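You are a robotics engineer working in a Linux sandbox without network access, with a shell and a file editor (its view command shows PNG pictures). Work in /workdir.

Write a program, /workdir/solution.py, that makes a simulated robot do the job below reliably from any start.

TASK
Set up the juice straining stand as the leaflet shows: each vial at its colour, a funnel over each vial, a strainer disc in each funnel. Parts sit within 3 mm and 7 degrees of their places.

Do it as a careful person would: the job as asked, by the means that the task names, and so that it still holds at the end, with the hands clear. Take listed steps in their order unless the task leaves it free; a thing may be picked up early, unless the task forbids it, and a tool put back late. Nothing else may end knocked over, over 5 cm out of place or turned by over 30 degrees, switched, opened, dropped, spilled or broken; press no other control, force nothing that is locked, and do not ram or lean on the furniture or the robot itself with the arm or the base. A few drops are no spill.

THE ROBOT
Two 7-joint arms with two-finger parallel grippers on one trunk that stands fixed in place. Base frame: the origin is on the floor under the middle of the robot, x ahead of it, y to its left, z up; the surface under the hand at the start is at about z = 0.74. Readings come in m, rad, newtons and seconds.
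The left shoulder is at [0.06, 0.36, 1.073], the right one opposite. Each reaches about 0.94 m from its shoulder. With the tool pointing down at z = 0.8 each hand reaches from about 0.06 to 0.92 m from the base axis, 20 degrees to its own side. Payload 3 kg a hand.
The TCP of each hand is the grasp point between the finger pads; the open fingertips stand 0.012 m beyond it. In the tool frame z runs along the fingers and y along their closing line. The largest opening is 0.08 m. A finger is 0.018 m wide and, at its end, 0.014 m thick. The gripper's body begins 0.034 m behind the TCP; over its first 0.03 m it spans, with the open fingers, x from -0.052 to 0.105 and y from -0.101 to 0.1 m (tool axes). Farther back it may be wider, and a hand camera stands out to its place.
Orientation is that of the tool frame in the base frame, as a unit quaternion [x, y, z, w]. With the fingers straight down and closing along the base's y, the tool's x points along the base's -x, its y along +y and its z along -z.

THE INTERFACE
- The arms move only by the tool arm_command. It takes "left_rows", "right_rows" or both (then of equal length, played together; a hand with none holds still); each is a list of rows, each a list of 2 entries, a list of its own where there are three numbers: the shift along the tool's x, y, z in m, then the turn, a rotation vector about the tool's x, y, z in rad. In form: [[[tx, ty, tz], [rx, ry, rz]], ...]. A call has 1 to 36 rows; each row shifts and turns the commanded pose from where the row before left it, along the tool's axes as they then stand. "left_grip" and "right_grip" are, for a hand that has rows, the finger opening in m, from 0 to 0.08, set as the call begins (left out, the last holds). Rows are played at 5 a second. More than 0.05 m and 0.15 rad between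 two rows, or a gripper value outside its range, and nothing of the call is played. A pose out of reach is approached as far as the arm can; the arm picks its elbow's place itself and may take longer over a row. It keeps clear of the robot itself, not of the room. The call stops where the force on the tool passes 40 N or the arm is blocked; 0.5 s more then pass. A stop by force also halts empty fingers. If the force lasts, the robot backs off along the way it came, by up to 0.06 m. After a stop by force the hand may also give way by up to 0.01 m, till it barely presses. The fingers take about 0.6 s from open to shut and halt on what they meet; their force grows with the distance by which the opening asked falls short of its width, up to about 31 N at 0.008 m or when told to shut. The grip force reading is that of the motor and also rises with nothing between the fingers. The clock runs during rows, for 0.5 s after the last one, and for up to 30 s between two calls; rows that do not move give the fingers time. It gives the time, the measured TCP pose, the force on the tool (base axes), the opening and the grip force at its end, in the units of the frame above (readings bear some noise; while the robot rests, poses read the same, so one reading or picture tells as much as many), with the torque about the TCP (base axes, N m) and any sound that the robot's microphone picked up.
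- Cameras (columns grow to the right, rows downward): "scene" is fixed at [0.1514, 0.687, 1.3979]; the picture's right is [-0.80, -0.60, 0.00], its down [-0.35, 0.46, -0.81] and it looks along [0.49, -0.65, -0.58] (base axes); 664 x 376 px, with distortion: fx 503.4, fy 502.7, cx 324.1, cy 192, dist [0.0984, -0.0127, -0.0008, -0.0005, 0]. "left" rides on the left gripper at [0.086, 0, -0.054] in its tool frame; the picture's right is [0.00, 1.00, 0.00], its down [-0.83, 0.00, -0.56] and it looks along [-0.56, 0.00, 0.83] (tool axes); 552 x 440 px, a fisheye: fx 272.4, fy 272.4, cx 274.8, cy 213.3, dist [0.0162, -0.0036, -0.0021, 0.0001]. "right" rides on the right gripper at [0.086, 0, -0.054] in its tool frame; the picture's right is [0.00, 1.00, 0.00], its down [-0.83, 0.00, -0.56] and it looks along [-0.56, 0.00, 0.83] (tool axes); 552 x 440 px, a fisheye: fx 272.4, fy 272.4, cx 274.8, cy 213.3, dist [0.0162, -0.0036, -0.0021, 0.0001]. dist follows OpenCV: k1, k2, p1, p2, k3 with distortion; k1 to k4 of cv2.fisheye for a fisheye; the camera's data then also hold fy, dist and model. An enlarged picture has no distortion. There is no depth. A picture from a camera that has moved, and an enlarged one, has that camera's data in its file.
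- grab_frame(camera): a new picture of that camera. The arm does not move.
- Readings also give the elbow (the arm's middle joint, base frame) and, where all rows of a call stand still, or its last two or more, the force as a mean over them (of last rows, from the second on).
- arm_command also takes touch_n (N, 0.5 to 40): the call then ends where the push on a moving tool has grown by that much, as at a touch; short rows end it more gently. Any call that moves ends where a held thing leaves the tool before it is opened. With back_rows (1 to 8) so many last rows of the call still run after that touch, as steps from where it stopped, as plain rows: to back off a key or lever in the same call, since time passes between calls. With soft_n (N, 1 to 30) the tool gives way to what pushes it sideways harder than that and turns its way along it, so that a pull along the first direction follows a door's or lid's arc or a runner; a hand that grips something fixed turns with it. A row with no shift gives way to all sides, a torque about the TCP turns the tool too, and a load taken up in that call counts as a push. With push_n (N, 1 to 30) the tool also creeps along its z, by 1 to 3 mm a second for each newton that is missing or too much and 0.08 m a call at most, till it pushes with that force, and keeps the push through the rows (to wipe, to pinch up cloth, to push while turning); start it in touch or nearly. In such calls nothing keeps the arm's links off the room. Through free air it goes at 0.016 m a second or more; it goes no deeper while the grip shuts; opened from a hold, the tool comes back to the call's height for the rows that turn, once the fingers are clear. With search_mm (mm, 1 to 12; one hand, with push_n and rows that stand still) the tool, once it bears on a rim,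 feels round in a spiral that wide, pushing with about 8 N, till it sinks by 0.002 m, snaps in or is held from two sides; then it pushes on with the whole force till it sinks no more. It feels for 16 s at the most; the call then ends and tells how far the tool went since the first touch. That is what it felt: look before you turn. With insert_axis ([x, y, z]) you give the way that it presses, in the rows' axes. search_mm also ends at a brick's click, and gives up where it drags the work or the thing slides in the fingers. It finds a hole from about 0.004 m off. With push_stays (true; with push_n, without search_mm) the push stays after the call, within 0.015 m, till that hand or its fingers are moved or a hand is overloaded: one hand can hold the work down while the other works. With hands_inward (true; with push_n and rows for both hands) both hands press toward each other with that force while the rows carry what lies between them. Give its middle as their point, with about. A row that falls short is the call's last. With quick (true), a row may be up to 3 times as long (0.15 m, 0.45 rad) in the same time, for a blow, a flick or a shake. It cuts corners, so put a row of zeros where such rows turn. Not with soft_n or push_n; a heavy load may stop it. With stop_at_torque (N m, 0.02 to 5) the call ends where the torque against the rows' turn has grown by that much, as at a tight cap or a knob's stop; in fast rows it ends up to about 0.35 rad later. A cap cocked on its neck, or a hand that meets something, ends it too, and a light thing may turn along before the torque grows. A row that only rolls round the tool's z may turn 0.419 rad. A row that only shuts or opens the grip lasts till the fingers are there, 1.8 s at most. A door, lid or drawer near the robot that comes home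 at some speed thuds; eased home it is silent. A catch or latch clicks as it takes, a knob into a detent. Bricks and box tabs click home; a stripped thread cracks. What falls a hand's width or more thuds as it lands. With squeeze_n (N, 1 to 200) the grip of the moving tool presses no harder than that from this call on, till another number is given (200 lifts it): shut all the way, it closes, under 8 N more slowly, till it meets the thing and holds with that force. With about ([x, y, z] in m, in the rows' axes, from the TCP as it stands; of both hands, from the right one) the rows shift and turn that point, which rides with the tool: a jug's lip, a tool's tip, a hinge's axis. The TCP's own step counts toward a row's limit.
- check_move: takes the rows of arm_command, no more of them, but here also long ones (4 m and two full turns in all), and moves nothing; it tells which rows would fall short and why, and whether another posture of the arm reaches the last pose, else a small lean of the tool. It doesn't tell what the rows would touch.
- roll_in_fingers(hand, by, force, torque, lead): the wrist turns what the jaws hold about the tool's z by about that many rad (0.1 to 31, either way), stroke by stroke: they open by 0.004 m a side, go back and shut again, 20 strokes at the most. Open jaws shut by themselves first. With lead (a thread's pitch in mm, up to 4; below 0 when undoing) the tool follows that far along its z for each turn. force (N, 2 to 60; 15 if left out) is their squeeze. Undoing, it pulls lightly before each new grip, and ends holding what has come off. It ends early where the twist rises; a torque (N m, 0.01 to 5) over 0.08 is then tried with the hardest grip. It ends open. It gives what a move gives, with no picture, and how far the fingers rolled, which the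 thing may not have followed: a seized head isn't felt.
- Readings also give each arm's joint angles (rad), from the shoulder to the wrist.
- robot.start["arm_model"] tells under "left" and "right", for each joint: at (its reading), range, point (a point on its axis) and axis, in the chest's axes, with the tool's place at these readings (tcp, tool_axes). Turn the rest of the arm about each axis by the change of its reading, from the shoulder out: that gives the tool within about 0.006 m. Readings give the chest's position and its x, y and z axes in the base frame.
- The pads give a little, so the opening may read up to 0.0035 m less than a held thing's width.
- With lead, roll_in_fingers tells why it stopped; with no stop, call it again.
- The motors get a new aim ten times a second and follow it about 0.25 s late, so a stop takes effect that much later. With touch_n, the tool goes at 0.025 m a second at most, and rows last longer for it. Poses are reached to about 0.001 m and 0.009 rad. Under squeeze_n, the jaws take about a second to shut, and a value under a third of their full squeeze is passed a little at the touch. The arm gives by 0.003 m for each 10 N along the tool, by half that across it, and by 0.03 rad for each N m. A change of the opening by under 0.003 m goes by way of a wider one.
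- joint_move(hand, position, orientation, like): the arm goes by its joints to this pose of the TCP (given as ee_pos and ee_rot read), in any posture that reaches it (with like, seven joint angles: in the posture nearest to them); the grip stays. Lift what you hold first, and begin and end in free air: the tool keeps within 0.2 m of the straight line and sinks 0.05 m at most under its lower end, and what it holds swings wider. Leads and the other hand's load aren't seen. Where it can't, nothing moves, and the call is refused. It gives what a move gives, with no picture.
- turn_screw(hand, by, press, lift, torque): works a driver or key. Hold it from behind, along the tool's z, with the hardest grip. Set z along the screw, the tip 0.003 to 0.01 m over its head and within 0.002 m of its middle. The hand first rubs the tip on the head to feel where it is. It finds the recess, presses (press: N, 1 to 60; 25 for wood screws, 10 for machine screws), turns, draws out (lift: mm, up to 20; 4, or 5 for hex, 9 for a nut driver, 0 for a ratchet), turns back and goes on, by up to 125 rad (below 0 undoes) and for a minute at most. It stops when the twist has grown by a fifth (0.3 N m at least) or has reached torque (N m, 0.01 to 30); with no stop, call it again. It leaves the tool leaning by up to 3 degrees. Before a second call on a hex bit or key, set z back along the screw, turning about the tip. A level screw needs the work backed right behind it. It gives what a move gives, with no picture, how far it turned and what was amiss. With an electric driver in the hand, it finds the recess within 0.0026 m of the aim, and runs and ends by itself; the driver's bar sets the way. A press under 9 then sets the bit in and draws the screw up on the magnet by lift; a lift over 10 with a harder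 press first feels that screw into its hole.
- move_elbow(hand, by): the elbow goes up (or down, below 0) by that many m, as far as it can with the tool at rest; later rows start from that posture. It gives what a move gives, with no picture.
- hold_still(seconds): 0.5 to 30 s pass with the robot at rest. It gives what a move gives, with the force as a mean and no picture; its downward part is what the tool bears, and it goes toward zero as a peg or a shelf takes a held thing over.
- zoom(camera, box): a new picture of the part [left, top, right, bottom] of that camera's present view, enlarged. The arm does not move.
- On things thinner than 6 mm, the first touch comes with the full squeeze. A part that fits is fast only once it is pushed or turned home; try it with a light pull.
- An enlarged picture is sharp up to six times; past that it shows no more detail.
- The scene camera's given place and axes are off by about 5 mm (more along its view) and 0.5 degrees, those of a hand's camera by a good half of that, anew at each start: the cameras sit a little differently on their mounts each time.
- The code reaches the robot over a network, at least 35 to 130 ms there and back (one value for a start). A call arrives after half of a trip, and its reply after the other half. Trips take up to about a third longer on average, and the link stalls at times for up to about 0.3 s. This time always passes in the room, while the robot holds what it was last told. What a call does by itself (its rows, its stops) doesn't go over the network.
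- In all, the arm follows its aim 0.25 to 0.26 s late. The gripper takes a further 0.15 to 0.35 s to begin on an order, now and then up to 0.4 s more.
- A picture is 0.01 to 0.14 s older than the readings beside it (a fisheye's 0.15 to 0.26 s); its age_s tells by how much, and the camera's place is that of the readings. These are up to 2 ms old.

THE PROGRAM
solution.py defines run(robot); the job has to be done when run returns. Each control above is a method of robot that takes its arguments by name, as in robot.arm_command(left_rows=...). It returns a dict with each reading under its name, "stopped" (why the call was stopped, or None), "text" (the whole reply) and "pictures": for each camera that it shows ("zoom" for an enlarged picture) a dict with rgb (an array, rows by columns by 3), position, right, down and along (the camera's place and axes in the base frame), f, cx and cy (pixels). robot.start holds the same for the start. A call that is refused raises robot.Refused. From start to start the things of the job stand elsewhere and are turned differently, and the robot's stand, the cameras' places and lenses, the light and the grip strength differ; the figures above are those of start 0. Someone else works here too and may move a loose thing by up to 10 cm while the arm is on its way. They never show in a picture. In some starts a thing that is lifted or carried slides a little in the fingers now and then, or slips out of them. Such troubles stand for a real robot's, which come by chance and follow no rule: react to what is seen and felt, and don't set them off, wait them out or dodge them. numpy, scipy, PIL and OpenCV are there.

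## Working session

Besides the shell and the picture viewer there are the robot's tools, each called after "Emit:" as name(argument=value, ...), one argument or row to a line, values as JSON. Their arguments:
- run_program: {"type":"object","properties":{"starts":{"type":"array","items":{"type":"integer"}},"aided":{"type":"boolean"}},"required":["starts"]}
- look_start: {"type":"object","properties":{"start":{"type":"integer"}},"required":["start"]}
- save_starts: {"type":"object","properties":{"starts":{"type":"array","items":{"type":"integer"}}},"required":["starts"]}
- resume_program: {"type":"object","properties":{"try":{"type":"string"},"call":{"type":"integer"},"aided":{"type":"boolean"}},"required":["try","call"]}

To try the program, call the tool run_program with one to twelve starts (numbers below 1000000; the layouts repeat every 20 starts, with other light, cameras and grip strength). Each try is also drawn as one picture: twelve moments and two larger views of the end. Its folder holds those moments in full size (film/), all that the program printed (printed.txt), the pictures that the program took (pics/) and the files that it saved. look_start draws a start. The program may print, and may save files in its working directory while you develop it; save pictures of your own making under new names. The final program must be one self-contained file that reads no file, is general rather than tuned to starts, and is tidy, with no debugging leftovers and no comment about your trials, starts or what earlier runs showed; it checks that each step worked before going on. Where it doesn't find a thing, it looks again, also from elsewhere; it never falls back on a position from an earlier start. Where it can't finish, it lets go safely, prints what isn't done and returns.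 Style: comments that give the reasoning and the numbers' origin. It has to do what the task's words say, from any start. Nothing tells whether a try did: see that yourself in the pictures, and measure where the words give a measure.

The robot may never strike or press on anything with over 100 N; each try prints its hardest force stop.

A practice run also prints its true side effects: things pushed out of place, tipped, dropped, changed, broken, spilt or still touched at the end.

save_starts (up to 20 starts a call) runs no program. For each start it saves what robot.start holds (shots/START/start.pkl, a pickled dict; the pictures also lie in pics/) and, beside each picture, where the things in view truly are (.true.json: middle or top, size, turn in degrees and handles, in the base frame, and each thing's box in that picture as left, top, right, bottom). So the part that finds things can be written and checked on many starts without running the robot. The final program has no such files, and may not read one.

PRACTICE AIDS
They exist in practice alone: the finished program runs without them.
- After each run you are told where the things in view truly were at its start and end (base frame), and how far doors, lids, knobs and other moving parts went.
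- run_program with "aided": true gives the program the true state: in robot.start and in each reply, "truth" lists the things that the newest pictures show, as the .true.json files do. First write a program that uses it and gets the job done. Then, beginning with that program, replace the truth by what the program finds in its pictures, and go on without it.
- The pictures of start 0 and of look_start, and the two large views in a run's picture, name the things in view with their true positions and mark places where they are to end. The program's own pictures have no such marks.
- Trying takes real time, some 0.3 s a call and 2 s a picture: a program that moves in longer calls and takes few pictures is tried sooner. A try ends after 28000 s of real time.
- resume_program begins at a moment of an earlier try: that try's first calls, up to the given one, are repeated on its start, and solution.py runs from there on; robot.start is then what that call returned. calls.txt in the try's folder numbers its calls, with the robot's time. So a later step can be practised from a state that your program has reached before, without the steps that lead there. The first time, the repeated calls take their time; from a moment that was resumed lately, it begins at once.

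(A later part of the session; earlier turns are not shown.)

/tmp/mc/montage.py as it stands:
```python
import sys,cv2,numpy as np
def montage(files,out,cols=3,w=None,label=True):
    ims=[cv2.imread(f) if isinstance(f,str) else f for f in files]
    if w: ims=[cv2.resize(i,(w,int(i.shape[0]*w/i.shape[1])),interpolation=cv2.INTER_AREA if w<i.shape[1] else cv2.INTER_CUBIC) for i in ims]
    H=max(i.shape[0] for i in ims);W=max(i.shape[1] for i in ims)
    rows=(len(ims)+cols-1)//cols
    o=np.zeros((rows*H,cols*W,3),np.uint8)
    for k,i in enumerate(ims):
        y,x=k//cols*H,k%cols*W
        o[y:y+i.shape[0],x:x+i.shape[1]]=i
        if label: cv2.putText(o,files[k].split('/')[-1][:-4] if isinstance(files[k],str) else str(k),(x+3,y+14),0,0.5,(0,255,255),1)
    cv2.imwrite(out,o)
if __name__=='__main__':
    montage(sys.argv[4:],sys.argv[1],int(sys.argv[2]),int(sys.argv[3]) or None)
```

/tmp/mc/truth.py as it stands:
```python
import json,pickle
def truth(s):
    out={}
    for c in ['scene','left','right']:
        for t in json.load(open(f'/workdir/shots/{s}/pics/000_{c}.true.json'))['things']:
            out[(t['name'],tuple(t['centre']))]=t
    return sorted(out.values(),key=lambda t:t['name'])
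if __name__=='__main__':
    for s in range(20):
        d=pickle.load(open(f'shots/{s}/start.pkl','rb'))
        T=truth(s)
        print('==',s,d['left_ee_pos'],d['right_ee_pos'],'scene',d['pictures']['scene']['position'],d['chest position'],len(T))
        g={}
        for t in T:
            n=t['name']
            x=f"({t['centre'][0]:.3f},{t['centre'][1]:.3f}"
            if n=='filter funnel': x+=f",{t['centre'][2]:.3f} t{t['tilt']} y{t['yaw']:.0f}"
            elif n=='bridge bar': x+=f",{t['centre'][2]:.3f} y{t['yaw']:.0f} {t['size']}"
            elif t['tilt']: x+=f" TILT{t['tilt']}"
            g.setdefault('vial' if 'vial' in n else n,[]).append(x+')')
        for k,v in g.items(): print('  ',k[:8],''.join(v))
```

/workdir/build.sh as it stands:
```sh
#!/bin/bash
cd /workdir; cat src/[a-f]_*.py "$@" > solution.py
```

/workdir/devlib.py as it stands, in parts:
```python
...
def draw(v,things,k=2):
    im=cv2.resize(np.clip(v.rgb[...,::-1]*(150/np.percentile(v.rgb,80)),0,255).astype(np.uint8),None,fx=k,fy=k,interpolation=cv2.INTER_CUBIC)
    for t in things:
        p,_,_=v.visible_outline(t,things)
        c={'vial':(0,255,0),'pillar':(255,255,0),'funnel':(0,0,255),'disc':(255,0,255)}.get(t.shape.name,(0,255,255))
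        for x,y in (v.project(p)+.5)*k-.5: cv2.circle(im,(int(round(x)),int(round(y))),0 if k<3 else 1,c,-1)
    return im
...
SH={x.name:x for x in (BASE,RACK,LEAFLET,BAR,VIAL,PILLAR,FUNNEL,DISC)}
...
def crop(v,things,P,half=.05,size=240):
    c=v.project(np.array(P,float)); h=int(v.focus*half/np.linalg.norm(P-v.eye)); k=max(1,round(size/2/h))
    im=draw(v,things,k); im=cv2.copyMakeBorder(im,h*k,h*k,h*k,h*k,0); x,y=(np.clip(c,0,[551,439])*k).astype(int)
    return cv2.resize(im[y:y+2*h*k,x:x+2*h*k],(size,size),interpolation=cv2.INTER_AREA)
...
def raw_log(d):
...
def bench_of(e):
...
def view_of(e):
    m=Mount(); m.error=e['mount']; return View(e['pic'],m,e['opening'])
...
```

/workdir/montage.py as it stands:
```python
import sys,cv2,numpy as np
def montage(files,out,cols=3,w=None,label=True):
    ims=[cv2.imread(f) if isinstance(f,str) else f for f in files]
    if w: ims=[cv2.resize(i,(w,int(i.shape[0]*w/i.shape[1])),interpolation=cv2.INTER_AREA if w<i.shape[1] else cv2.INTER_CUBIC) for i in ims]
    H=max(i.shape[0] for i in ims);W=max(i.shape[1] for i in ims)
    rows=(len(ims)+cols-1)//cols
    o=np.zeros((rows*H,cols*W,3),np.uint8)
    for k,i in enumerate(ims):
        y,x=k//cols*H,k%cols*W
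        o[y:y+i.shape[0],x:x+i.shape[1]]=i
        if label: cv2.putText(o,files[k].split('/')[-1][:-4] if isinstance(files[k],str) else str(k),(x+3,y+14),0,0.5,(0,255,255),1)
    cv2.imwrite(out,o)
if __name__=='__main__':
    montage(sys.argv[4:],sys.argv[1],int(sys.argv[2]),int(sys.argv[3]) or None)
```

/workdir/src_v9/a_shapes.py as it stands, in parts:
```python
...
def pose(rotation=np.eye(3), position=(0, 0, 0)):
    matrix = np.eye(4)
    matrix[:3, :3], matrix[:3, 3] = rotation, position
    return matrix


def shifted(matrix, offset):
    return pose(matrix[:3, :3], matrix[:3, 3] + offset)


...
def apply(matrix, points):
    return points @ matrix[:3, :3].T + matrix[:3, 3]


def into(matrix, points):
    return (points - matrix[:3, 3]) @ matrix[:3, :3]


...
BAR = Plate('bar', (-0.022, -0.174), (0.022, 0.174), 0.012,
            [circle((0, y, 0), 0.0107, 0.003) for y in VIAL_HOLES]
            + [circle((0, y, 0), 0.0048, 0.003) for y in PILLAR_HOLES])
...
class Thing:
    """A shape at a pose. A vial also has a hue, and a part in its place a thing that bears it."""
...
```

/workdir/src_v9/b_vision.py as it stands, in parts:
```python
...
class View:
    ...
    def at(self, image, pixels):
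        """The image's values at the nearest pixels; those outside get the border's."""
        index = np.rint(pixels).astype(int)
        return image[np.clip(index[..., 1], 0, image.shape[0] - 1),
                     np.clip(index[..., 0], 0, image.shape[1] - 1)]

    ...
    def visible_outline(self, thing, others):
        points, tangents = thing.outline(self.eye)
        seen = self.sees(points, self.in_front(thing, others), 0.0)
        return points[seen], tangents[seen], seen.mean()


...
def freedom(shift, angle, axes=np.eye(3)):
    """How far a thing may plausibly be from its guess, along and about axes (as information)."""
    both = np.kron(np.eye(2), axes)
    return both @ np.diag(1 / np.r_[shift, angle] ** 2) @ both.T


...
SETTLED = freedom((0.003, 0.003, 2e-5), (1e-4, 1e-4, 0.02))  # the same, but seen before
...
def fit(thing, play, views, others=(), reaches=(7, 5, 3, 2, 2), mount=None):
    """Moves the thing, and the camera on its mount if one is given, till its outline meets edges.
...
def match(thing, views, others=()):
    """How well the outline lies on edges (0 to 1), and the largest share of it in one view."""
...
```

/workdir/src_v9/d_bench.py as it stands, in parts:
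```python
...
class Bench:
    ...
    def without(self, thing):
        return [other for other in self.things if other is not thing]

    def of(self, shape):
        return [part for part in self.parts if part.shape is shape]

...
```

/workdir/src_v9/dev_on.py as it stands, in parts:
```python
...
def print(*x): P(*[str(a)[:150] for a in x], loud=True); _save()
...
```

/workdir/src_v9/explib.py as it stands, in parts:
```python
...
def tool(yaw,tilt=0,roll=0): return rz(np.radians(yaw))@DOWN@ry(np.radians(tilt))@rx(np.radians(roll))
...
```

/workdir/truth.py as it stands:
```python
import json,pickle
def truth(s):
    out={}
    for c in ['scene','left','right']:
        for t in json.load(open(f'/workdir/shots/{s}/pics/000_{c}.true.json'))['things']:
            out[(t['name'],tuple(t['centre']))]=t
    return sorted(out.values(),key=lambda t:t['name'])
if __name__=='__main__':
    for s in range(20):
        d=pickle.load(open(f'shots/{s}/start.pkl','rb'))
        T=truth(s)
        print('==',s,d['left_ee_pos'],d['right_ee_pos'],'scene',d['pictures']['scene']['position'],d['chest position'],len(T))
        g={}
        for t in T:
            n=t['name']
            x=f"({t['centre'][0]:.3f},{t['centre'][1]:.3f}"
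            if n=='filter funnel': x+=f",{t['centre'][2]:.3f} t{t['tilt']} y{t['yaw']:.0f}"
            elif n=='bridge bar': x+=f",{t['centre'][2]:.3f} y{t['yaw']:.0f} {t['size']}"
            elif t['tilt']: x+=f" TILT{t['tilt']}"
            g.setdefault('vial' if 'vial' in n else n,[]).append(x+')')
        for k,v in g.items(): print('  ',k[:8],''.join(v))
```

```bash
cd /workdir && export OMP_NUM_THREADS=1 OPENBLAS_NUM_THREADS=1 && ./build.sh && awk '$1>=305 && $1<=341' runs/025_start177/dbg.txt | cut -c1-170 | grep -v -E '^  +bar|refit (vial|disc|funnel)'; cat > t71.py <<'E'
from devlib import *
L=raw_log(sys.argv[1]); ims=[]
for i in map(int,sys.argv[3:]):
    v=view_of(L[i]); e=L[i+1] if L[i+1]['held'] and L[i]['held'] else L[i]
    T=[Thing(SH[n],v.tool@np.linalg.inv(l)) for n,l in e['held']]
    P=apply(v.tool,np.array([-0.01,0,0.01]))
    ims.append(crop(v,T,P,float(sys.argv[2]),400) if float(sys.argv[2]) else draw(v,T,3))
montage(ims,'view/a.png',3,400)
E
python t71.py 025_start177 0 46 47 48 49 52 53 60 61 62
```

```text
 307.6 refit pillar [0.56  0.208 0.794] lean 0 hd -38 (-0.7 2.3 0.0) sc 0.75 sh 0.81 True [44] placed
 307.6 placed pillar (0.0 0.7 0.0) view 44
 315.9 inspect 45 47
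 315.9 plan bar [0.432 0.03  0.752] lean 0 hd -83 left gap 11 -90/0>-90/0 to [0.559 0.05  0.836] draw (0.0 0.0 0.0) 0s
 325.7   feel 6 (-0.6 -0.9 -0.1) 4mr F [-0.2, -0.7, -0.9] w 0.0563 
 330.9   held view 48 sc 0.43 slip (7.3 0.5 0.6) [-0.3 -1.9  0.9] w 0.0437
 334.6   feel 4 (-0.1 0.7 -0.2) 9mr F [0.7, 0.7, -2.2] w 0.0437 
 340.2   feel 3 (-0.1 -0.1 16.5) 12mr F [0.1, 0.7, -2.1] w 0.0436 the force on the tool changed by as much as 
```

View /workdir/view/a.png

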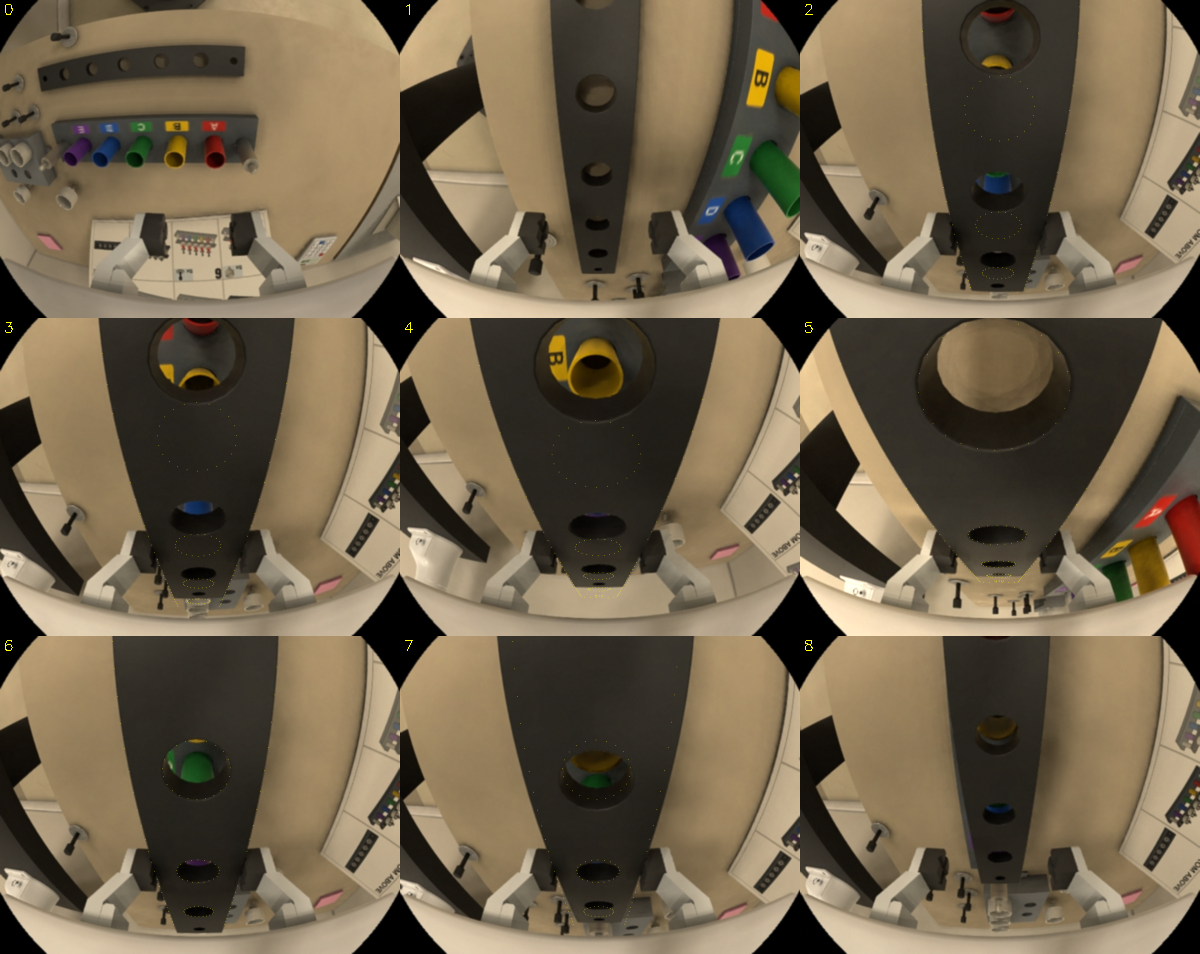

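```bash
cd /workdir && export OMP_NUM_THREADS=1 OPENBLAS_NUM_THREADS=1 && grep -h -B1 ' centre sc' runs/02*/dbg.txt | grep False | cut -c1-150; grep -h ' centre sc' runs/02*/dbg.txt | wc -l; grep -n "def match" -A32 src/b_vision.py; grep -n "def visible_outline" -A18 src/b_vision.py; grep -n "def best_views" -A14 src/b_vision.py; grep -n "^SETTLED\|^RESTING\|^STANDING\|^LOOSE" src/b_vision.py; grep -n "^def fit" -A3 src/b_vision.py
```

```text
 285.6 refit vial [ 0.709 -0.064  0.779] lean 0 hd 43 (0.0 0.0 0.0) sc 0.32 sh 0.64 False [36] placed
 210.3 refit vial [ 0.659 -0.013  0.779] lean 0 hd -36 (0.0 0.0 0.0) sc 0.27 sh 0.60 False [30] placed
 444.5 refit bar [0.56  0.05  0.836] lean 0 hd -34 (0.0 0.0 0.0) sc 0.24 sh 0.47 False [61] placed
714
226:def match(thing, views, others=()):
227-    """How well the outline lies on edges (0 to 1), and the largest share of it in one view."""
228-    total, count, share = 0.0, 1e-9, 0.0
229-    for view in views:
230-        points, tangents, seen = view.visible_outline(thing, others)
231-        if len(points) < 4:
232-            continue
233-        weight = view.sharpness(thing.middle)
234-        total += weight * view.support(points, tangents).sum()
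235-        count += weight * len(points)
236-        share = max(share, seen)
237-    return total / count, share
238-
239-
240-def best_views(thing, views, others=(), count=5):
241-    """The views that show most of the thing, and from nearest."""
242-    worth = [view.visible_outline(thing, others)[2] / np.linalg.norm(thing.middle - view.eye)
243-             for view in views]
244-    return [views[i] for i in np.argsort(worth)[::-1][:count] if worth[i] > 0]
245-
246-
247-def colours(points, view, others):
248-    return view.at(view.smooth, view.project(points[view.sees(points, others, 0.0)]))
249-
250-
251-def tint(points, views, others):
252-    """The middling colour at these points as a complex number: angle = hue, size = saturation."""
253-    seen = np.vstack([np.zeros((0, 3))] + [colours(points, view, others) for view in views])
254-    if not len(seen):
255-        return 0j
256-    shares = seen / (seen.sum(1, keepdims=True) + 1)
257-    tints = shares @ np.exp(2j * np.pi / 3 * np.arange(3))
258-    return complex(np.median(tints.real), np.median(tints.imag))
172:    def visible_outline(self, thing, others):
173-        points, tangents = thing.outline(self.eye)
174-        seen = self.sees(points, self.in_front(thing, others), 0.0)
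175-        return points[seen], tangents[seen], seen.mean()
176-
177-
178-# ---------------------------------------------------------------------------------------------
179-# Fitting outlines to edges
180-
181-def freedom(shift, angle, axes=np.eye(3)):
182-    """How far a thing may plausibly be from its guess, along and about axes (as information)."""
183-    both = np.kron(np.eye(2), axes)
184-    return both @ np.diag(1 / np.r_[shift, angle] ** 2) @ both.T
185-
186-
187-STANDING = freedom((0.02, 0.02, 2e-5), (1e-4, 1e-4, 0.2))  # upright on a known level
188-SETTLED = freedom((0.003, 0.003, 2e-5), (1e-4, 1e-4, 0.02))  # the same, but seen before
189-RESTING = freedom((0.01, 0.01, 2e-5), (0.02, 0.02, 0.2))  # lying as it was seen to lie
190-LOOSE = freedom((0.02, 0.02, 0.004), (0.3, 0.3, 0.3))
240:def best_views(thing, views, others=(), count=5):
241-    """The views that show most of the thing, and from nearest."""
242-    worth = [view.visible_outline(thing, others)[2] / np.linalg.norm(thing.middle - view.eye)
243-             for view in views]
244-    return [views[i] for i in np.argsort(worth)[::-1][:count] if worth[i] > 0]
245-
246-
247-def colours(points, view, others):
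248-    return view.at(view.smooth, view.project(points[view.sees(points, others, 0.0)]))
249-
250-
251-def tint(points, views, others):
252-    """The middling colour at these points as a complex number: angle = hue, size = saturation."""
253-    seen = np.vstack([np.zeros((0, 3))] + [colours(points, view, others) for view in views])
254-    if not len(seen):
187:STANDING = freedom((0.02, 0.02, 2e-5), (1e-4, 1e-4, 0.2))  # upright on a known level
188:SETTLED = freedom((0.003, 0.003, 2e-5), (1e-4, 1e-4, 0.02))  # the same, but seen before
189:RESTING = freedom((0.01, 0.01, 2e-5), (0.02, 0.02, 0.2))  # lying as it was seen to lie
190:LOOSE = freedom((0.02, 0.02, 0.004), (0.3, 0.3, 0.3))
194:def fit(thing, play, views, others=(), reaches=(7, 5, 3, 2, 2), mount=None):
195-    """Moves the thing, and the camera on its mount if one is given, till its outline meets edges.
196-
197-    Gauss-Newton on the distances in pixels, once for each reach of the search for edges.
```

```bash
cd /workdir && export OMP_NUM_THREADS=1 OPENBLAS_NUM_THREADS=1 && cat > t73.py <<'E'
from devlib import *
# margin of the true bar pose over lengthwise shifted ones, in every single view that would review it
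R=[]
for d in sorted(glob.glob('runs/02[45]*'))[int(sys.argv[1])::2]:
    L=raw_log(d[5:])
    for i,e in enumerate(L[:-1]):
        if e['held'] or not any(n=='bar' and not p for n,_,_,p in e['things']): continue
        B=bench_of(e); bar=B.of(BAR)[0]; v=view_of(e)
        if np.linalg.norm(bar.middle-v.eye)>.3 or v.visible_outline(bar,B.things)[2]<.6: continue
        O=B.without(bar); T=[]; t0=time.time()
        for s in np.arange(-8,9)*.014:
            t=Thing(BAR,shifted(bar.at,s*bar.at[:3,1])); fit(t,SETTLED,[v],O); T.append((*match(t,[v],O),(t.middle-bar.middle)@bar.at[:3,1]))
        T=np.array(T); far=abs(T[:,2])>.006; k=np.argmax(np.where(far,T[:,0],0))
        last=bool(L[i+1]['held']) and L[i+1]['held'][0][0]=='bar'
        R.append((T[8,0]-T[k,0],d[5:],i,last,T[8,0].round(2),T[k].round(3),round(time.time()-t0,2)))
R.sort()
print(len(R),np.percentile([r[0] for r in R],[0,5,25,50,75]))
for r in R[:6]: print(r)
print('last looks',[round(float(r[0]),2) for r in R if r[3]])
E
(python t73.py 0 > /tmp/a.txt & python t73.py 1 > /tmp/b.txt; wait); cat /tmp/a.txt /tmp/b.txt | sed 's/np.float64//g'
```

```text
88 [0.02  0.062 0.097 0.129 0.216]
((0.019770263637981955), '025_start180', 73, False, (0.88), array([ 0.856,  0.66 , -0.056]), 0.2)
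((0.0400271347919422), '025_start182', 28, False, (0.83), array([ 0.789,  0.588, -0.111]), 0.25)
((0.04937425872327428), '024_start172', 22, False, (0.91), array([0.865, 0.716, 0.057]), 0.21)
((0.05575173113927856), '025_start182', 49, False, (0.84), array([0.782, 0.584, 0.112]), 0.25)
((0.05944750385008646), '025_start180', 76, False, (0.89), array([ 0.828,  0.66 , -0.056]), 0.2)
((0.0660116725595361), '024_start167', 51, False, (0.88), array([ 0.811,  0.744, -0.056]), 0.22)
last looks [0.08, 0.09, 0.09, 0.1, 0.1, 0.1, 0.11, 0.11, 0.11, 0.11, 0.11, 0.11, 0.11, 0.13]
86 [-0.281 -0.181  0.071  0.113  0.208]
((-0.2811301843037777), '025_start177', 55, False, (0.6), array([ 0.884,  0.522, -0.056]), 0.26)
((-0.2549628325523625), '025_start177', 57, False, (0.66), array([ 0.919,  1.   , -0.056]), 0.22)
((-0.25126582850317025), '025_start177', 59, True, (0.63), array([ 0.882,  0.627, -0.056]), 0.27)
((-0.24613536677942083), '025_start177', 58, False, (0.66), array([ 0.907,  1.   , -0.057]), 0.22)
((-0.22340866368812962), '025_start177', 56, False, (0.65), array([ 0.872,  1.   , -0.056]), 0.24)
((-0.0536188136983282), '024_start162', 50, False, (0.09), array([0.147, 0.57 , 0.081]), 0.26)
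last looks [-0.25, 0.04, 0.08, 0.1, 0.1, 0.1, 0.1, 0.11, 0.11, 0.11, 0.11, 0.11, 0.11, 0.12, 0.12]
```

```bash
cd /workdir && export OMP_NUM_THREADS=1 OPENBLAS_NUM_THREADS=1 && cat > t74.py <<'E'
from devlib import *
L=raw_log('025_start177'); ims=[]
for i in (12,13,14,45,46,47):
    e=L[i]; B=bench_of(e); v=view_of(e)
    if not B.of(BAR): continue
    bar=B.of(BAR)[0]; O=B.without(bar); T=[]
    for s in np.arange(-8,9)*.014:
        t=Thing(BAR,shifted(bar.at,s*bar.at[:3,1])); fit(t,SETTLED,[v],O); T.append(match(t,[v],O)[0])
    print(i,e['t'],bar.middle,v.tool[:3,3],np.round(T,2))
v=view_of(L[48]); l=L[48]['held'][0][1]; print(np.linalg.inv(l)[:3,3])
for s in np.arange(-8,9)*.014:
    t=Thing(BAR,v.tool@pose(position=(s,0,0))@np.linalg.inv(l)); fit(t,freedom((0.004, 0.0004, 0.006), (0.015, .2, 0.015), v.tool[:3,:3]),[v],reaches=(12,8,5,3,2,2)); print(f'{into(v.tool,t.middle)[0]*1e3:.0f}:{match(t,[v])[0]:.2f}',end=' ')
E
python t74.py
```

```text
12 63.4 [0.458 0.031 0.752] [0.459 0.031 0.803] [0.68 0.39 0.35 0.41 0.77 0.39 0.36 0.4  0.86 0.36 0.34 0.39 0.71 0.38 0.33 0.36 0.66]
14 81.1 [0.432 0.029 0.752] [0.433 0.029 0.798] [0.72 0.38 0.37 0.43 0.77 0.4  0.39 0.42 0.89 0.4  0.4  0.4  0.76 0.37 0.38 0.38 0.71]
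45 312.4 [0.432 0.031 0.752] [ 0.501 -0.04   0.979] [0.52 0.31 0.31 0.33 0.64 0.37 0.35 0.4  0.87 0.38 0.38 0.4  0.61 0.33 0.31 0.32 0.48]
46 315.9 [0.432 0.031 0.752] [0.502 0.139 0.98 ] [0.52 0.39 0.34 0.36 0.62 0.43 0.39 0.37 0.86 0.42 0.34 0.36 0.61 0.31 0.27 0.29 0.47]
47 322.0 [0.432 0.03  0.752] [0.433 0.031 0.803] [0.61 0.38 0.34 0.34 0.68 0.41 0.41 0.4  0.88 0.44 0.41 0.4  0.77 0.45 0.38 0.4  0.74]
[0.001 0.    0.002]
-115:0.34 -97:0.36 -82:0.63 -72:0.41 -59:0.40 -42:0.40 -26:0.74 -16:0.41 -5:0.39 14:0.39 30:0.74 40:0.41 51:0.40 70:0.28 85:0.83 96:0.41 110:0.25 
```

```bash
cd /workdir; ls; wc -l src/*.py; cat build.sh; cat ed.py
```

```text
benches
build.sh
cases.py
dbg.txt
devlib.py
e1.py
e10.py
e11.py
e12.py
e13.py
e14.py
e15.py
e16.py
e17.py
e18.py
e19.py
e2.py
e20.py
e3.py
e4.py
e5.py
e6.py
e7.py
e8.py
e9.py
ed.py
g1.py
g2.py
g3.py
geo.py
lint.py
log.pkl
mc.py
montage.py
mv.py
pics
runs
shots
solution.py
src
src_v1
src_v2
src_v3
src_v4
src_v5
src_v6
src_v7
src_v8
src_v9
start0
t1.py
t10.py
t11.py
t12.py
t13.py
t14.py
t15.py
t16.py
t17.py
t18.py
t19.py
t2.py
t20.py
t21.py
t22.py
t23.py
t24.py
t24b.py
t25.py
t25v.py
t26.py
t27.py
t28.py
t29.py
t3.py
t30.py
t31.py
t32.py
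t33.py
t34.py
t35.py
t36.py
t37.py
t38.py
t39.py
t4.py
t40.py
t41.py
t42.py
t43.py
t44.py
t45.py
t46.py
t47.py
t48.py
t49.py
t5.py
t50.py
t51.py
t52.py
t53.py
t54.py
t55.py
t56.py
t57.py
t58.py
t59.py
t6.py
t60.py
t61.py
t62.py
t63.py
t64.py
t65.py
t66.py
t67.py
t68.py
t69.py
t7.py
t70.py
t71.py
t72.py
t73.py
t74.py
t8.py
t9.py
tr16.py
truth.py
view
x143.pkl
x5.pkl
   345 src/a_shapes.py
   500 src/b_vision.py
   188 src/c_motion.py
   344 src/d_bench.py
    14 src/dev_drop.py
    14 src/dev_drop_disc.py
    12 src/dev_extra.py
     1 src/dev_off.py
   106 src/dev_on.py
    27 src/dev_survey.py
    10 src/dev_x.py
   415 src/e_plan.py
    54 src/explib.py
   530 src/f_job.py
  2560 total
#!/bin/bash
cd /workdir; cat src/[a-f]_*.py "$@" > solution.py
def sub(f,a,b,n=1):
    s=open(f).read(); assert s.count(a)>=1,(f,a); assert n==0 or s.count(a)==n,(f,a,s.count(a)); open(f,'w').write(s.replace(a,b))
def span(f,a,b,new):
    s=open(f).read(); i=s.index(a); j=s.index(b,i) if b else len(s); open(f,'w').write(s[:i]+new+s[j:])
A,B,C,D,E,F=[f'/workdir/src/{x}.py' for x in 'a_shapes b_vision c_motion d_bench e_plan f_job'.split()]
```

```bash
cd /workdir; cat src/f_job.py
```

```text
# ---------------------------------------------------------------------------------------------
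# The job

# The first views, as x and y from the base's middle, yaw and tilt; y and yaw are mirrored for
# the right hand. This close to the base the hand stays in front of the leaflet.
SURVEY = ((0, 0.16, -70, 10), (-0.06, 0.04, 0, 20), (-0.06, 0.36, 0, 25), (0.04, 0.38, 0, 0),
          (0.03, 0.25, 70, 10))
SLIDING = 0.0007 * UP  # a part is shifted in its seat so far off the floor


class Job:
    def __init__(self, robot):
        self.robot, self.bench = robot, Bench()
        self.arms = [Arm(robot, 'left'), Arm(robot, 'right')]
        self.arm = None  # the arm at work; the other one rests
        self.hold = None  # how it holds a part, while it does
        self.scene = None  # where the last part was handled
        self.failed = []  # tool poses at which a pick failed
        self.refuted = []  # guesses that a close look has ruled out
        self.regrips = 0  # of discs in their funnels

    def room(self):
        return Room(self.bench, self.bench.things, lenient=True)

    # Getting about with an empty hand

    def travel(self, arm, target):
        """Goes there over everything that may stand on the table; False if there is no way."""
        room, hand = self.room(), hand_solid(arm.width)
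        routed = room.gap(hand, target) >= ROOMY and room.route(
            arm, arm.joints, arm.tool, target, hand, floor=TABLE + 0.14)
        if routed:
            self.use(arm)
            if arm.can_follow(routed[0]):
                arm.follow(routed[0])
                return True
        return False

    def rise(self, target, step=0.025):
        """Goes straight up where no way has been planned, which may swing the elbow outward."""
        arm = self.arm
        if self.room().admits(arm, arm.joints, glide(arm.tool, target)) is None:
            arm.tuck_elbow()
        arm.follow(glide(arm.tool, target, step))

    def park(self):
        arm = self.arm
        if arm:
            rest = arm.rest(self.bench.wall)
            if not self.travel(arm, rest):
                # A move by the joints may sink by 0.05 m, and still has to pass over the parts.
                self.rise(at_height(arm.tool, LOOKOUT + 0.05))
                if not arm.take_posture(rest, arm.home):
                    raise Trouble(f'the {arm.name} arm finds no way to its rest')
            self.tidy_posture()
        self.arm = None

    def use(self, arm):
        if arm is not self.arm:
            self.park()
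            self.arm = arm

    def tidy_posture(self):
        """The elbow drifts from move to move, and would in time reach the wall or a stop."""
        arm, wall = self.arm, self.bench.wall
        if arm and arm.better_posture(wall) is not None:
            clear = at_height(arm.tool, LOOKOUT + 0.01)
            if arm.tool[2, 3] > LOOKOUT or self.travel(arm, clear):
                if (joints := arm.better_posture(wall)) is not None:
                    arm.take_posture(arm.tool, joints)

    # Looking

    def survey(self):
        """Finds the base, takes views all round it and sets the cameras right on its outline."""
        bench = self.bench
        views = [View(self.robot.start['pictures'][arm.name], arm.mount, arm.width)
                 for arm in self.arms]
        lookouts = [(arm, x) for x in (0.45, 0.65) for arm in self.arms]
        while not (base := find_base(views, (0.25, -0.4), (0.95, 0.4))):  # all within reach
            if not lookouts:
                raise Trouble('the base is not to be seen')
            arm, x = lookouts.pop(0)
            arm.follow(glide(arm.tool, pose(tool_turn(0, 15), (x, 0.2 * arm.side, 1.06)), 0.04))
            views.append(arm.look())
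        bench.base, bench.origin, (x, y, _) = base, base.middle, base.middle
        left, right = self.arms
        right.follow(glide(right.tool, right.rest(bench.wall), 0.04), OPEN)
        for arm in (left, right):
            self.use(arm)
            for dx, dy, yaw, tilt in SURVEY:
                target = pose(tool_turn(arm.side * yaw, tilt),
                              (max(x + dx, 0.4), y + arm.side * dy, LOOKOUT))
                arm.follow(glide(arm.tool, target, 0.04), OPEN)
                views.append(arm.look())
            fit(base, STANDING, [view for view in views if view.mount is arm.mount],
                reaches=(8, 6, 4, 3, 2, 2), mount=arm.mount)
        bench.read_labels(views)
        return views

    def look_at(self, spot, count, heading=0.0):
        """Up to so many views of the spot: along the heading, against it, then from the sides."""
        views = []
        self.tidy_posture()
        for bearing in np.degrees(heading) + np.array([0, 180, 90, -90, 45, -45]):
            # From 0.24 m up the fingertips stay over all parts; 0.14 m aside shows their flanks.
            eye = spot + turn(np.radians(bearing) * UP) @ (-0.14, 0, 0.24)
            arms = sorted(self.arms, key=lambda arm: arm is not self.arm)
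            # A hand that cannot face the spot has it in view with the camera straight down.
            for arm, (veer, tilt) in product(arms, ((0, 4), (50, 15), (-50, 15), (100, 34),
                                                    (-100, 34))):
                rotation = tool_turn(bearing + veer, tilt)
                target = pose(rotation, eye - rotation @ CAMERA[:3, 3])
                if np.isfinite(strain(arm, target)) and self.travel(arm, target):
                    views.append(arm.look())
                    break
            if len(views) == count:
                break
        return views

    def examine(self, guess):
        """Looks at a guess from close by and from several sides; takes in what it finds there."""
        bench = self.bench
        views = self.look_at(guess.middle, 3, np.arctan2(guess.axis[1], guess.axis[0]))
        part, score = bench.identify(guess, views) if len(views) > 1 else (guess, 0)
        if score > FOUND:
            part.settle()
            bench.admit(part, views)
        if part not in bench.parts:
            self.refuted.append(guess)
        return views

    def find_parts(self, views):
        """Takes in what plainly stands upright, then examines the best guesses for the rest."""
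        bench = self.bench
        bench.find_upright(views)
        for on_table in (True, False):
            # What fell is more likely near where it was handled: 0.1 m weighs like 0.02 of match.
            ranked = sorted(bench.suspects(views, on_table), key=lambda pair: -pair[1] + (
                0 if self.scene is None else 0.2 * np.linalg.norm(pair[0].middle - self.scene)))
            refuted = len(self.refuted)
            for guess, score in ranked:
                new = all(np.linalg.norm(guess.middle - other.middle) > 0.025
                          for other in self.refuted + bench.parts)
                if (new and score > THERE and guess.shape in bench.lacking()
                        and len(self.refuted) < refuted + 3):
                    views += self.examine(guess)

    def take_stock(self, views):
        """Looks where the last part was handled and, while things are lacking, ever more widely."""
        bench, self.refuted = self.bench, []
        tour = [bench.base.middle + (dx, dy, 0) for dy in (-0.38, 0, 0.38) for dx in (-0.06, 0.16)]
        first = [] if self.scene is None else [np.r_[self.scene[:2], TABLE + 0.02]]
        tour.sort(key=lambda place: sum(np.linalg.norm(place - spot) for spot in first))
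        for places, count in ((first, 3), (tour[:2], 2), (tour[2:], 2)):
            for place in places:
                views += self.look_at(place, count)
            if views:
                bench.find_fixtures(views)
                bench.review(views, 0.4)
                self.find_parts(views)
                if bench.complete():
                    if self.scene is None:
                        bench.at_first = Search(views, [copy(thing) for thing in bench.things])
                    return

    def inspect(self):
        """Looks along the whole stand and checks that every part is still in its place.

        With all the base in view, this also tells to 0.3 mm how the upper parts stand to it.
        """
        bench = self.bench
        views = [view for y in (-0.09, 0.09)
                 for view in self.look_at(apply(bench.base.at, np.array([0, y, 0.04])), 1)]
        bench.refit(bench.base, views)
        gone = bench.review(views, 0.4)
        if gone:
            self.scene = gone[0].middle
            raise Trouble(f'a {gone[0].shape.name} is not where it was')
        for part in bench.placed(BAR) + bench.placed(FUNNEL) + bench.placed(DISC):
            bench.refit(part, views)

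    # Handling one part

    def choose(self, tasks):
        """The best plan that the robot agrees to, or None. An arm it keeps refusing is left out."""
        self.tidy_posture()
        arms = list(self.arms)
        while arms:
            refused = []
            for plan in islice(plans(self.bench, arms, tasks, self.failed), 8):
                self.use(plan.arm)
                if plan.arm.can_follow(plan.path):
                    return plan
                refused.append(plan.arm)
            if len(refused) < 8:
                break
            arms.remove(max(arms, key=refused.count))
        return None

    def reach(self, arm, part, approach, opening, planned):
        """Takes a last look at the part, then lowers the fingers to the planned pose beside it."""
        self.scene, before = part.middle, Thing(part.shape, part.at)
        arm.follow(approach, opening)
        gone = self.bench.review([arm.look()], 0.3)
        if gone or np.linalg.norm(part.middle - before.middle) > 0.006:
            self.scene = gone[0].middle if gone else self.scene
            raise Trouble(f'a {(gone or [part])[0].shape.name} is not where it was')
        target = shifted(part.at @ np.linalg.inv(before.at) @ planned, arm.bias)
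        self.failed.append(target)  # till it has worked
        arm.follow(glide(arm.tool, withdrawn(target, 0.035)))
        arm.feel(target, 0.005, 6)
        self.bench.forget(part)  # from here on it may have moved
        if not arm.is_at(target, 0.005, 0.05):
            raise Trouble(f'the fingers met something on their way down to the {part.shape.name}')
        return target

    def push(self, part):
        """Pushes a part to where the hand has room and finds it again; False if there is no way."""
        self.tidy_posture()
        ways = pushes(self.bench, self.arms, part, self.failed)
        for arm, approach, start, end in islice(ways, 12):
            self.use(arm)
            if arm.can_follow(approach + glide(approach[-1], start) + glide(start, end)):
                stroke = (end - start)[:3, 3]
                start = self.reach(arm, part, approach, 0, start)
                arm.feel(shifted(start, stroke), 0.004, 6)  # the bar, the heaviest, weighs 2.4 N
                self.scene = part.middle + (arm.tool - start)[:3, 3]
                arm.follow(glide(arm.tool, shifted(arm.tool, -0.004 * unit(stroke))))
                self.let_go()
                self.take_stock([])
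                return True
        return False

    def pick(self, plan):
        arm, hold = plan.arm, plan.hold
        target = self.reach(arm, hold.part, plan.approach, hold.opening, plan.pick)
        if hold.part.bearer:  # or the closing pads would drag what bears it aside
            arm.settle(target)
        arm.grip(0)
        # The pads centre the part between them; along them it stays where it stood.
        offset = into(arm.tool, target[:3, 3]) * [1, 0, 1]
        hold.local = hold.local @ pose(position=-offset)
        self.hold = hold
        self.check_grip()
        if plan.draw.any():
            arm.follow(glide(arm.tool, shifted(arm.tool, plan.draw), 0.004))
        self.failed.pop()

    def holding(self):
        """The pads give by up to 3.5 mm, so the opening reads that much less than the part."""
        return self.hold is not None and -0.0045 < self.arm.width - self.hold.width < 0.003

    def check_grip(self):
        if not self.holding():
            raise Trouble(f'the fingers do not hold the {self.hold.part.shape.name}')

    def way_to(self, seat):
        arm, hold, room = self.arm, self.hold, self.room()
        return hold.carry(room, arm, arm.joints, arm.tool, seat, hold.deliveries(room, seat))

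    def carry(self, seat):
        path = self.way_to(seat)
        if not path:
            raise Trouble(f'there is no free way for the {self.hold.part.shape.name}')
        try:
            self.arm.follow(path)
        finally:
            self.scene = self.arm.tool[:3, 3]
        self.check_grip()

    def measure_held(self, view):
        """Where the part is in the fingers. It may have slid along the pads or swung between them.

        Seen along its axis a part looks much the same after a swing, so the likelier pose wins:
        a slide of 0.01 m or a swing of 10 degrees has to earn 0.05 of match.
        """
        hold, axes = self.hold, view.tool[:3, :3]
        before, tried = Thing(hold.part.shape, view.tool @ np.linalg.inv(hold.local)), []
        likely = product(np.outer((0, 0.008, -0.008, 0.016), -axes[2]), (0, -9, 9))  # by its weight
        others = product(product((-0.007, 0, 0.007), [0], (-0.008, 0, 0.008, 0.016, 0.024)),
                         range(-36, 37, 9))
        for slips in (likely, others):
            for slide, swing in slips:
                rotation = turn([0, np.radians(swing), 0])
                slip = pose(rotation, slide + PAD_MIDDLE * (UP - rotation[:, 2]))
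                for play in (0.2,) if swing else (0.2, 0.001):
                    guess = Thing(before.shape, view.tool @ slip @ np.linalg.inv(hold.local))
                    fit(guess, freedom((0.004, 0.0004, 0.006), (0.015, play, 0.015), axes), [view],
                        reaches=(12, 8, 5, 3, 2, 2))
                    between_pads = guess.distance(apply(view.tool, PAD_MIDDLE * UP)) < 0.01
                    score = match(guess, [view])[0] * between_pads
                    tried.append((score - 5 * np.linalg.norm(guess.middle - before.middle)
                                  - 0.3 * angle_between(guess.at, before.at), score, guess))
            _, score, best = max(tried, key=lambda entry: entry[0])
            if score > 0.55:
                break
        if score < 0.3:
            raise Trouble(f'the {hold.part.shape.name} is not to be seen in the fingers')
        hold.part.at, hold.local = best.at, np.linalg.inv(best.at) @ view.tool

    def aim(self, seat):
        """Looks at the held part and its seat in one picture, so that the camera's errors cancel.

        Returns the tool pose, in the terms of the arm's readings, that puts the part in the seat.
        """
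        arm, part, bench = self.arm, self.hold.part, self.bench
        view = arm.look()
        if seat.bearer.shape is FUNNEL:  # its rim could pass for the disc's
            part.at = view.tool @ np.linalg.inv(self.hold.local)
            bench.refit(seat.bearer, [view], [part])
            self.measure_held(view.ignoring(seat.bearer))
        else:
            self.measure_held(view)
        if bench.refit(seat.bearer, [view], [part]) is False:
            self.scene = seat.at[:3, 3]
            raise Trouble(f'the {seat.bearer.shape.name} is not where it was')
        return seat.straighten(part) @ np.linalg.inv(part.at) @ arm.tool

    def insert(self, seat, target):
        """Lowers the part by touch. True if it comes to rest at the seat's depth."""
        arm, play = self.arm, 0.002 if seat.depth else 0.005  # the table has no rim to catch on

        def high():
            self.check_grip()
            return arm.tool[2, 3] - target[2, 3] > play

        above, below = (shifted(target, z * UP) for z in (seat.depth + 2 * play, -2 * play))
        arm.feel(above, 0.004, 4)
        if not arm.is_at(above, 0.004, 0.05):
            return False
        arm.settle(above)
        # The arm stops 0.25 s late; rows of 1.5 mm keep that to 2 mm, or some 6 N. A part that
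        # rubs on the wall of its hole needs the firmer push; one on the rim needs the search.
        for force in (3, 6):
            if high():
                arm.feel(below, 0.0015, force)
        if high() and seat.depth and seat.shape is not BAR:
            arm.command([STILL] * 5, push_n=6, search_mm=3, insert_axis=(-arm.tool[2, :3]).tolist())
        return not high() and arm.tool[2, 3] > target[2, 3] - play and arm.is_at(target, 0.006, 0.1)

    def centre(self):
        """Shifts a seated part over its hole in the base, or each seat's 1 mm of play would add up.

        The height of a seated part is known, so one picture tells its place to about 1 mm.
        """
        arm, part, bench = self.arm, self.hold.part, self.bench
        if bench.refit(part, [arm.look()]):
            arm.settle(shifted(arm.tool, SLIDING - np.clip(bench.off_centre(part), -0.002, 0.002)))

    def place(self, seat):
        arm, hold, bench = self.arm, self.hold, self.bench
        self.carry(seat)
        for _ in range(5):
            target = self.aim(seat)
            hover = shifted(target, (seat.depth + HOVER) * UP)
            roomy = self.room().gap(hand_solid(hold.opening), target) > TIGHT
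            if not roomy or not arm.is_at(hover, 0.02, 0.1):  # the part has slipped by much
                self.carry(seat)
            elif self.insert(seat, target):
                break
            else:
                arm.follow(glide(arm.tool, at_height(arm.tool, hover[2, 3]), 0.008))
        else:
            raise Trouble(f'the {hold.part.shape.name} does not go into its place')
        part = hold.part
        part.at = target @ np.linalg.inv(hold.local)
        part.at = seat.outcome(seat.straighten(part))
        bench.take_in(part)
        if part.bearer:
            self.centre()
        self.release(seat)

    def release(self, seat):
        """Lets go of the part in its seat and sees that it stays there, the right way up."""
        arm, part, bench = self.arm, self.hold.part, self.bench
        self.let_go()
        views = [arm.look()]
        if part.shape is VIAL and openness(part, views, bench.without(part)) < 0.1:
            views += self.look_at(part.middle, 2)  # a slanted hand does not see into it
        bench.refit(seat.bearer, views)
        there = bench.refit(part, views)
        tell_ends(part, views, bench.without(part))
        if there is False or part.bearer and not seat.holds(part):
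            bench.forget(part)
            raise Trouble(f'the {part.shape.name} did not stay in its place')

    def let_go(self):
        """Opens the fingers a little and draws the hand up."""
        arm = self.arm
        if self.hold:
            arm.grip(min(OPEN, max(arm.width, self.hold.width) + 2 * FINGER_GAP))
        self.hold = None
        if arm.tool[2, 3] < LOOKOUT - 0.02:
            self.rise(withdrawn(arm.tool, 0.045), 0.012)

    def move(self, tasks):
        """Carries out one of the tasks. False if there is no plan for any."""
        plan = self.choose(tasks) if tasks else None
        if plan:
            self.pick(plan)
            self.place(plan.seat)
        return plan is not None

    # The order of work

    def set_aside(self, part):
        """Moves the part to where it can go on from: upright, or else laid down in a better way."""
        bench = self.bench
        if can_be_picked(Room(bench, bench.without(part)), self.arms, part):
            for lying in (False, True) if part.lean > LYING and part.shape.leans else (False,):
                seats = stepping_stones(bench, self.arms, part, lying)
                while some := list(islice(seats, 8)):  # it takes long to work them all out
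                    if self.move([(part, seat) for seat in some]):
                        return True
        return False

    def clear_the_way(self, step):
        """Moves aside a later step's part that the stand would hem in; False if there is none."""
        bench = self.bench
        for shape in STEPS[STEPS.index(step) + 1:]:
            for part in bench.loose(shape):
                if bench.base.distance(part.cloud).min() < 0.11 and not part.vetted:
                    part.vetted, later = True, bench.as_built_up_to(part)
                    plan = next(plans(later, self.arms, [(part, later.seats(shape)[0])], tries=30),
                                None)
                    if (not plan or plan.gap < 0.006) and self.set_aside(part):
                        return True
        return False

    def advance(self, step):
        """Puts one part of this step in its place, or moves one to where that will be possible."""
        bench = self.bench
        loose = bench.loose(step)
        # Lying parts need a slanted hand at the stand, so they go first, while there is room.
        for parts in ([part for part in loose if part.lean > LYING],
                      [part for part in loose if part.lean <= LYING]):
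            if self.move(bench.tasks(parts)) or any(map(self.set_aside, parts)):
                return
        if not any(map(self.push, loose)):
            raise Trouble(f'there is no way to get a {step.name} to its place')

    def true_up(self):
        """Grips the discs again that came to rest too far aside, and shifts each over its hole.

        With four seats under it a disc has 3.7 mm of play, any other part 2.2 mm at most. Up to
        1.8 mm leaves 1.2 mm of the allowance for the error of measuring. False if none was shifted.
        """
        bench, before = self.bench, self.regrips
        for seat, part in product(bench.seats(DISC), bench.placed(DISC)):
            offset = bench.off_centre(part)
            if (seat.bearer is part.bearer and np.linalg.norm(offset) > 0.0018
                    and self.regrips < 2 * NEEDED[DISC] and (plan := self.choose([(part, seat)]))):
                self.regrips += 1
                self.pick(plan)
                arm, part.at = plan.arm, shifted(part.at, -offset)
                way = (part.at - arm.tool @ np.linalg.inv(plan.hold.local))[:3, 3]
                arm.settle(shifted(arm.tool, way + arm.bias + SLIDING))
                bench.take_in(part)
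                self.release(seat)
        return self.regrips > before

    def free_hand(self):
        """Sets down what the hand still holds, if need be right where it is, and lets go."""
        arm, hold = self.arm, self.hold
        arm.read(self.robot.hold_still(seconds=1))  # what fell comes to rest meanwhile
        if self.holding() and not hold.stuck:
            part, hold.stuck = hold.part, True  # should this fail as well, there is no third try
            part.at = arm.tool @ np.linalg.inv(hold.local)
            for lying in (False, True) if part.shape.leans else (False,):
                if seat := next(filter(self.way_to, self.bench.spare_seats(part, lying)), None):
                    self.place(seat)
                    return
        if hold and arm.width > 0.003:
            arm.feel(at_height(arm.tool, TABLE + 0.012), 0.003, 3)
        self.let_go()

    def undone(self):
        return [shape for shape in STEPS if len(self.bench.placed(shape)) < NEEDED[shape]]

    def work(self):
        bench = self.bench
        views, unsure, begun, setbacks, most = self.survey(), True, STEPS[0], 0, 0
        for _ in range(80):  # 18 parts, and ample room for second tries
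            try:
                if unsure:
                    self.free_hand()
                    self.take_stock(views if self.scene is None else [])
                    unsure = False
                if (placed := sum(len(bench.placed(shape)) for shape in STEPS)) > most:
                    setbacks, most = 0, placed
                step = next(iter(self.undone()), None)
                if step is not begun or step is None:
                    self.inspect()
                    begun = step
                if step is None:
                    if not self.true_up():
                        return
                elif not bench.loose(step):
                    setbacks += 3  # each search has been all over the table
                    raise Trouble(f'a {step.name} is not to be found')
                elif not self.clear_the_way(step):
                    self.advance(step)
            except (Trouble, self.robot.Refused) as trouble:
                unsure, setbacks = True, setbacks + 1
                if setbacks >= 12:  # since the stand last grew
                    raise
                print(f'Taking stock: {trouble}.')
        raise Trouble('the work does not get on')

    def finish(self):
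        if self.hold:
            self.hold.stuck = True
            self.free_hand()
        self.park()


def run(robot):
    job = Job(robot)
    for stage in (job.work, job.finish):
        try:
            stage()
        except (Trouble, robot.Refused) as trouble:
            print(f'Stopped: {trouble}.')
    for shape in job.undone():
        print(f'Not done: {NEEDED[shape] - len(job.bench.placed(shape))} x {shape.name}.')
    if not job.undone():
        print('The stand is set up.')
```

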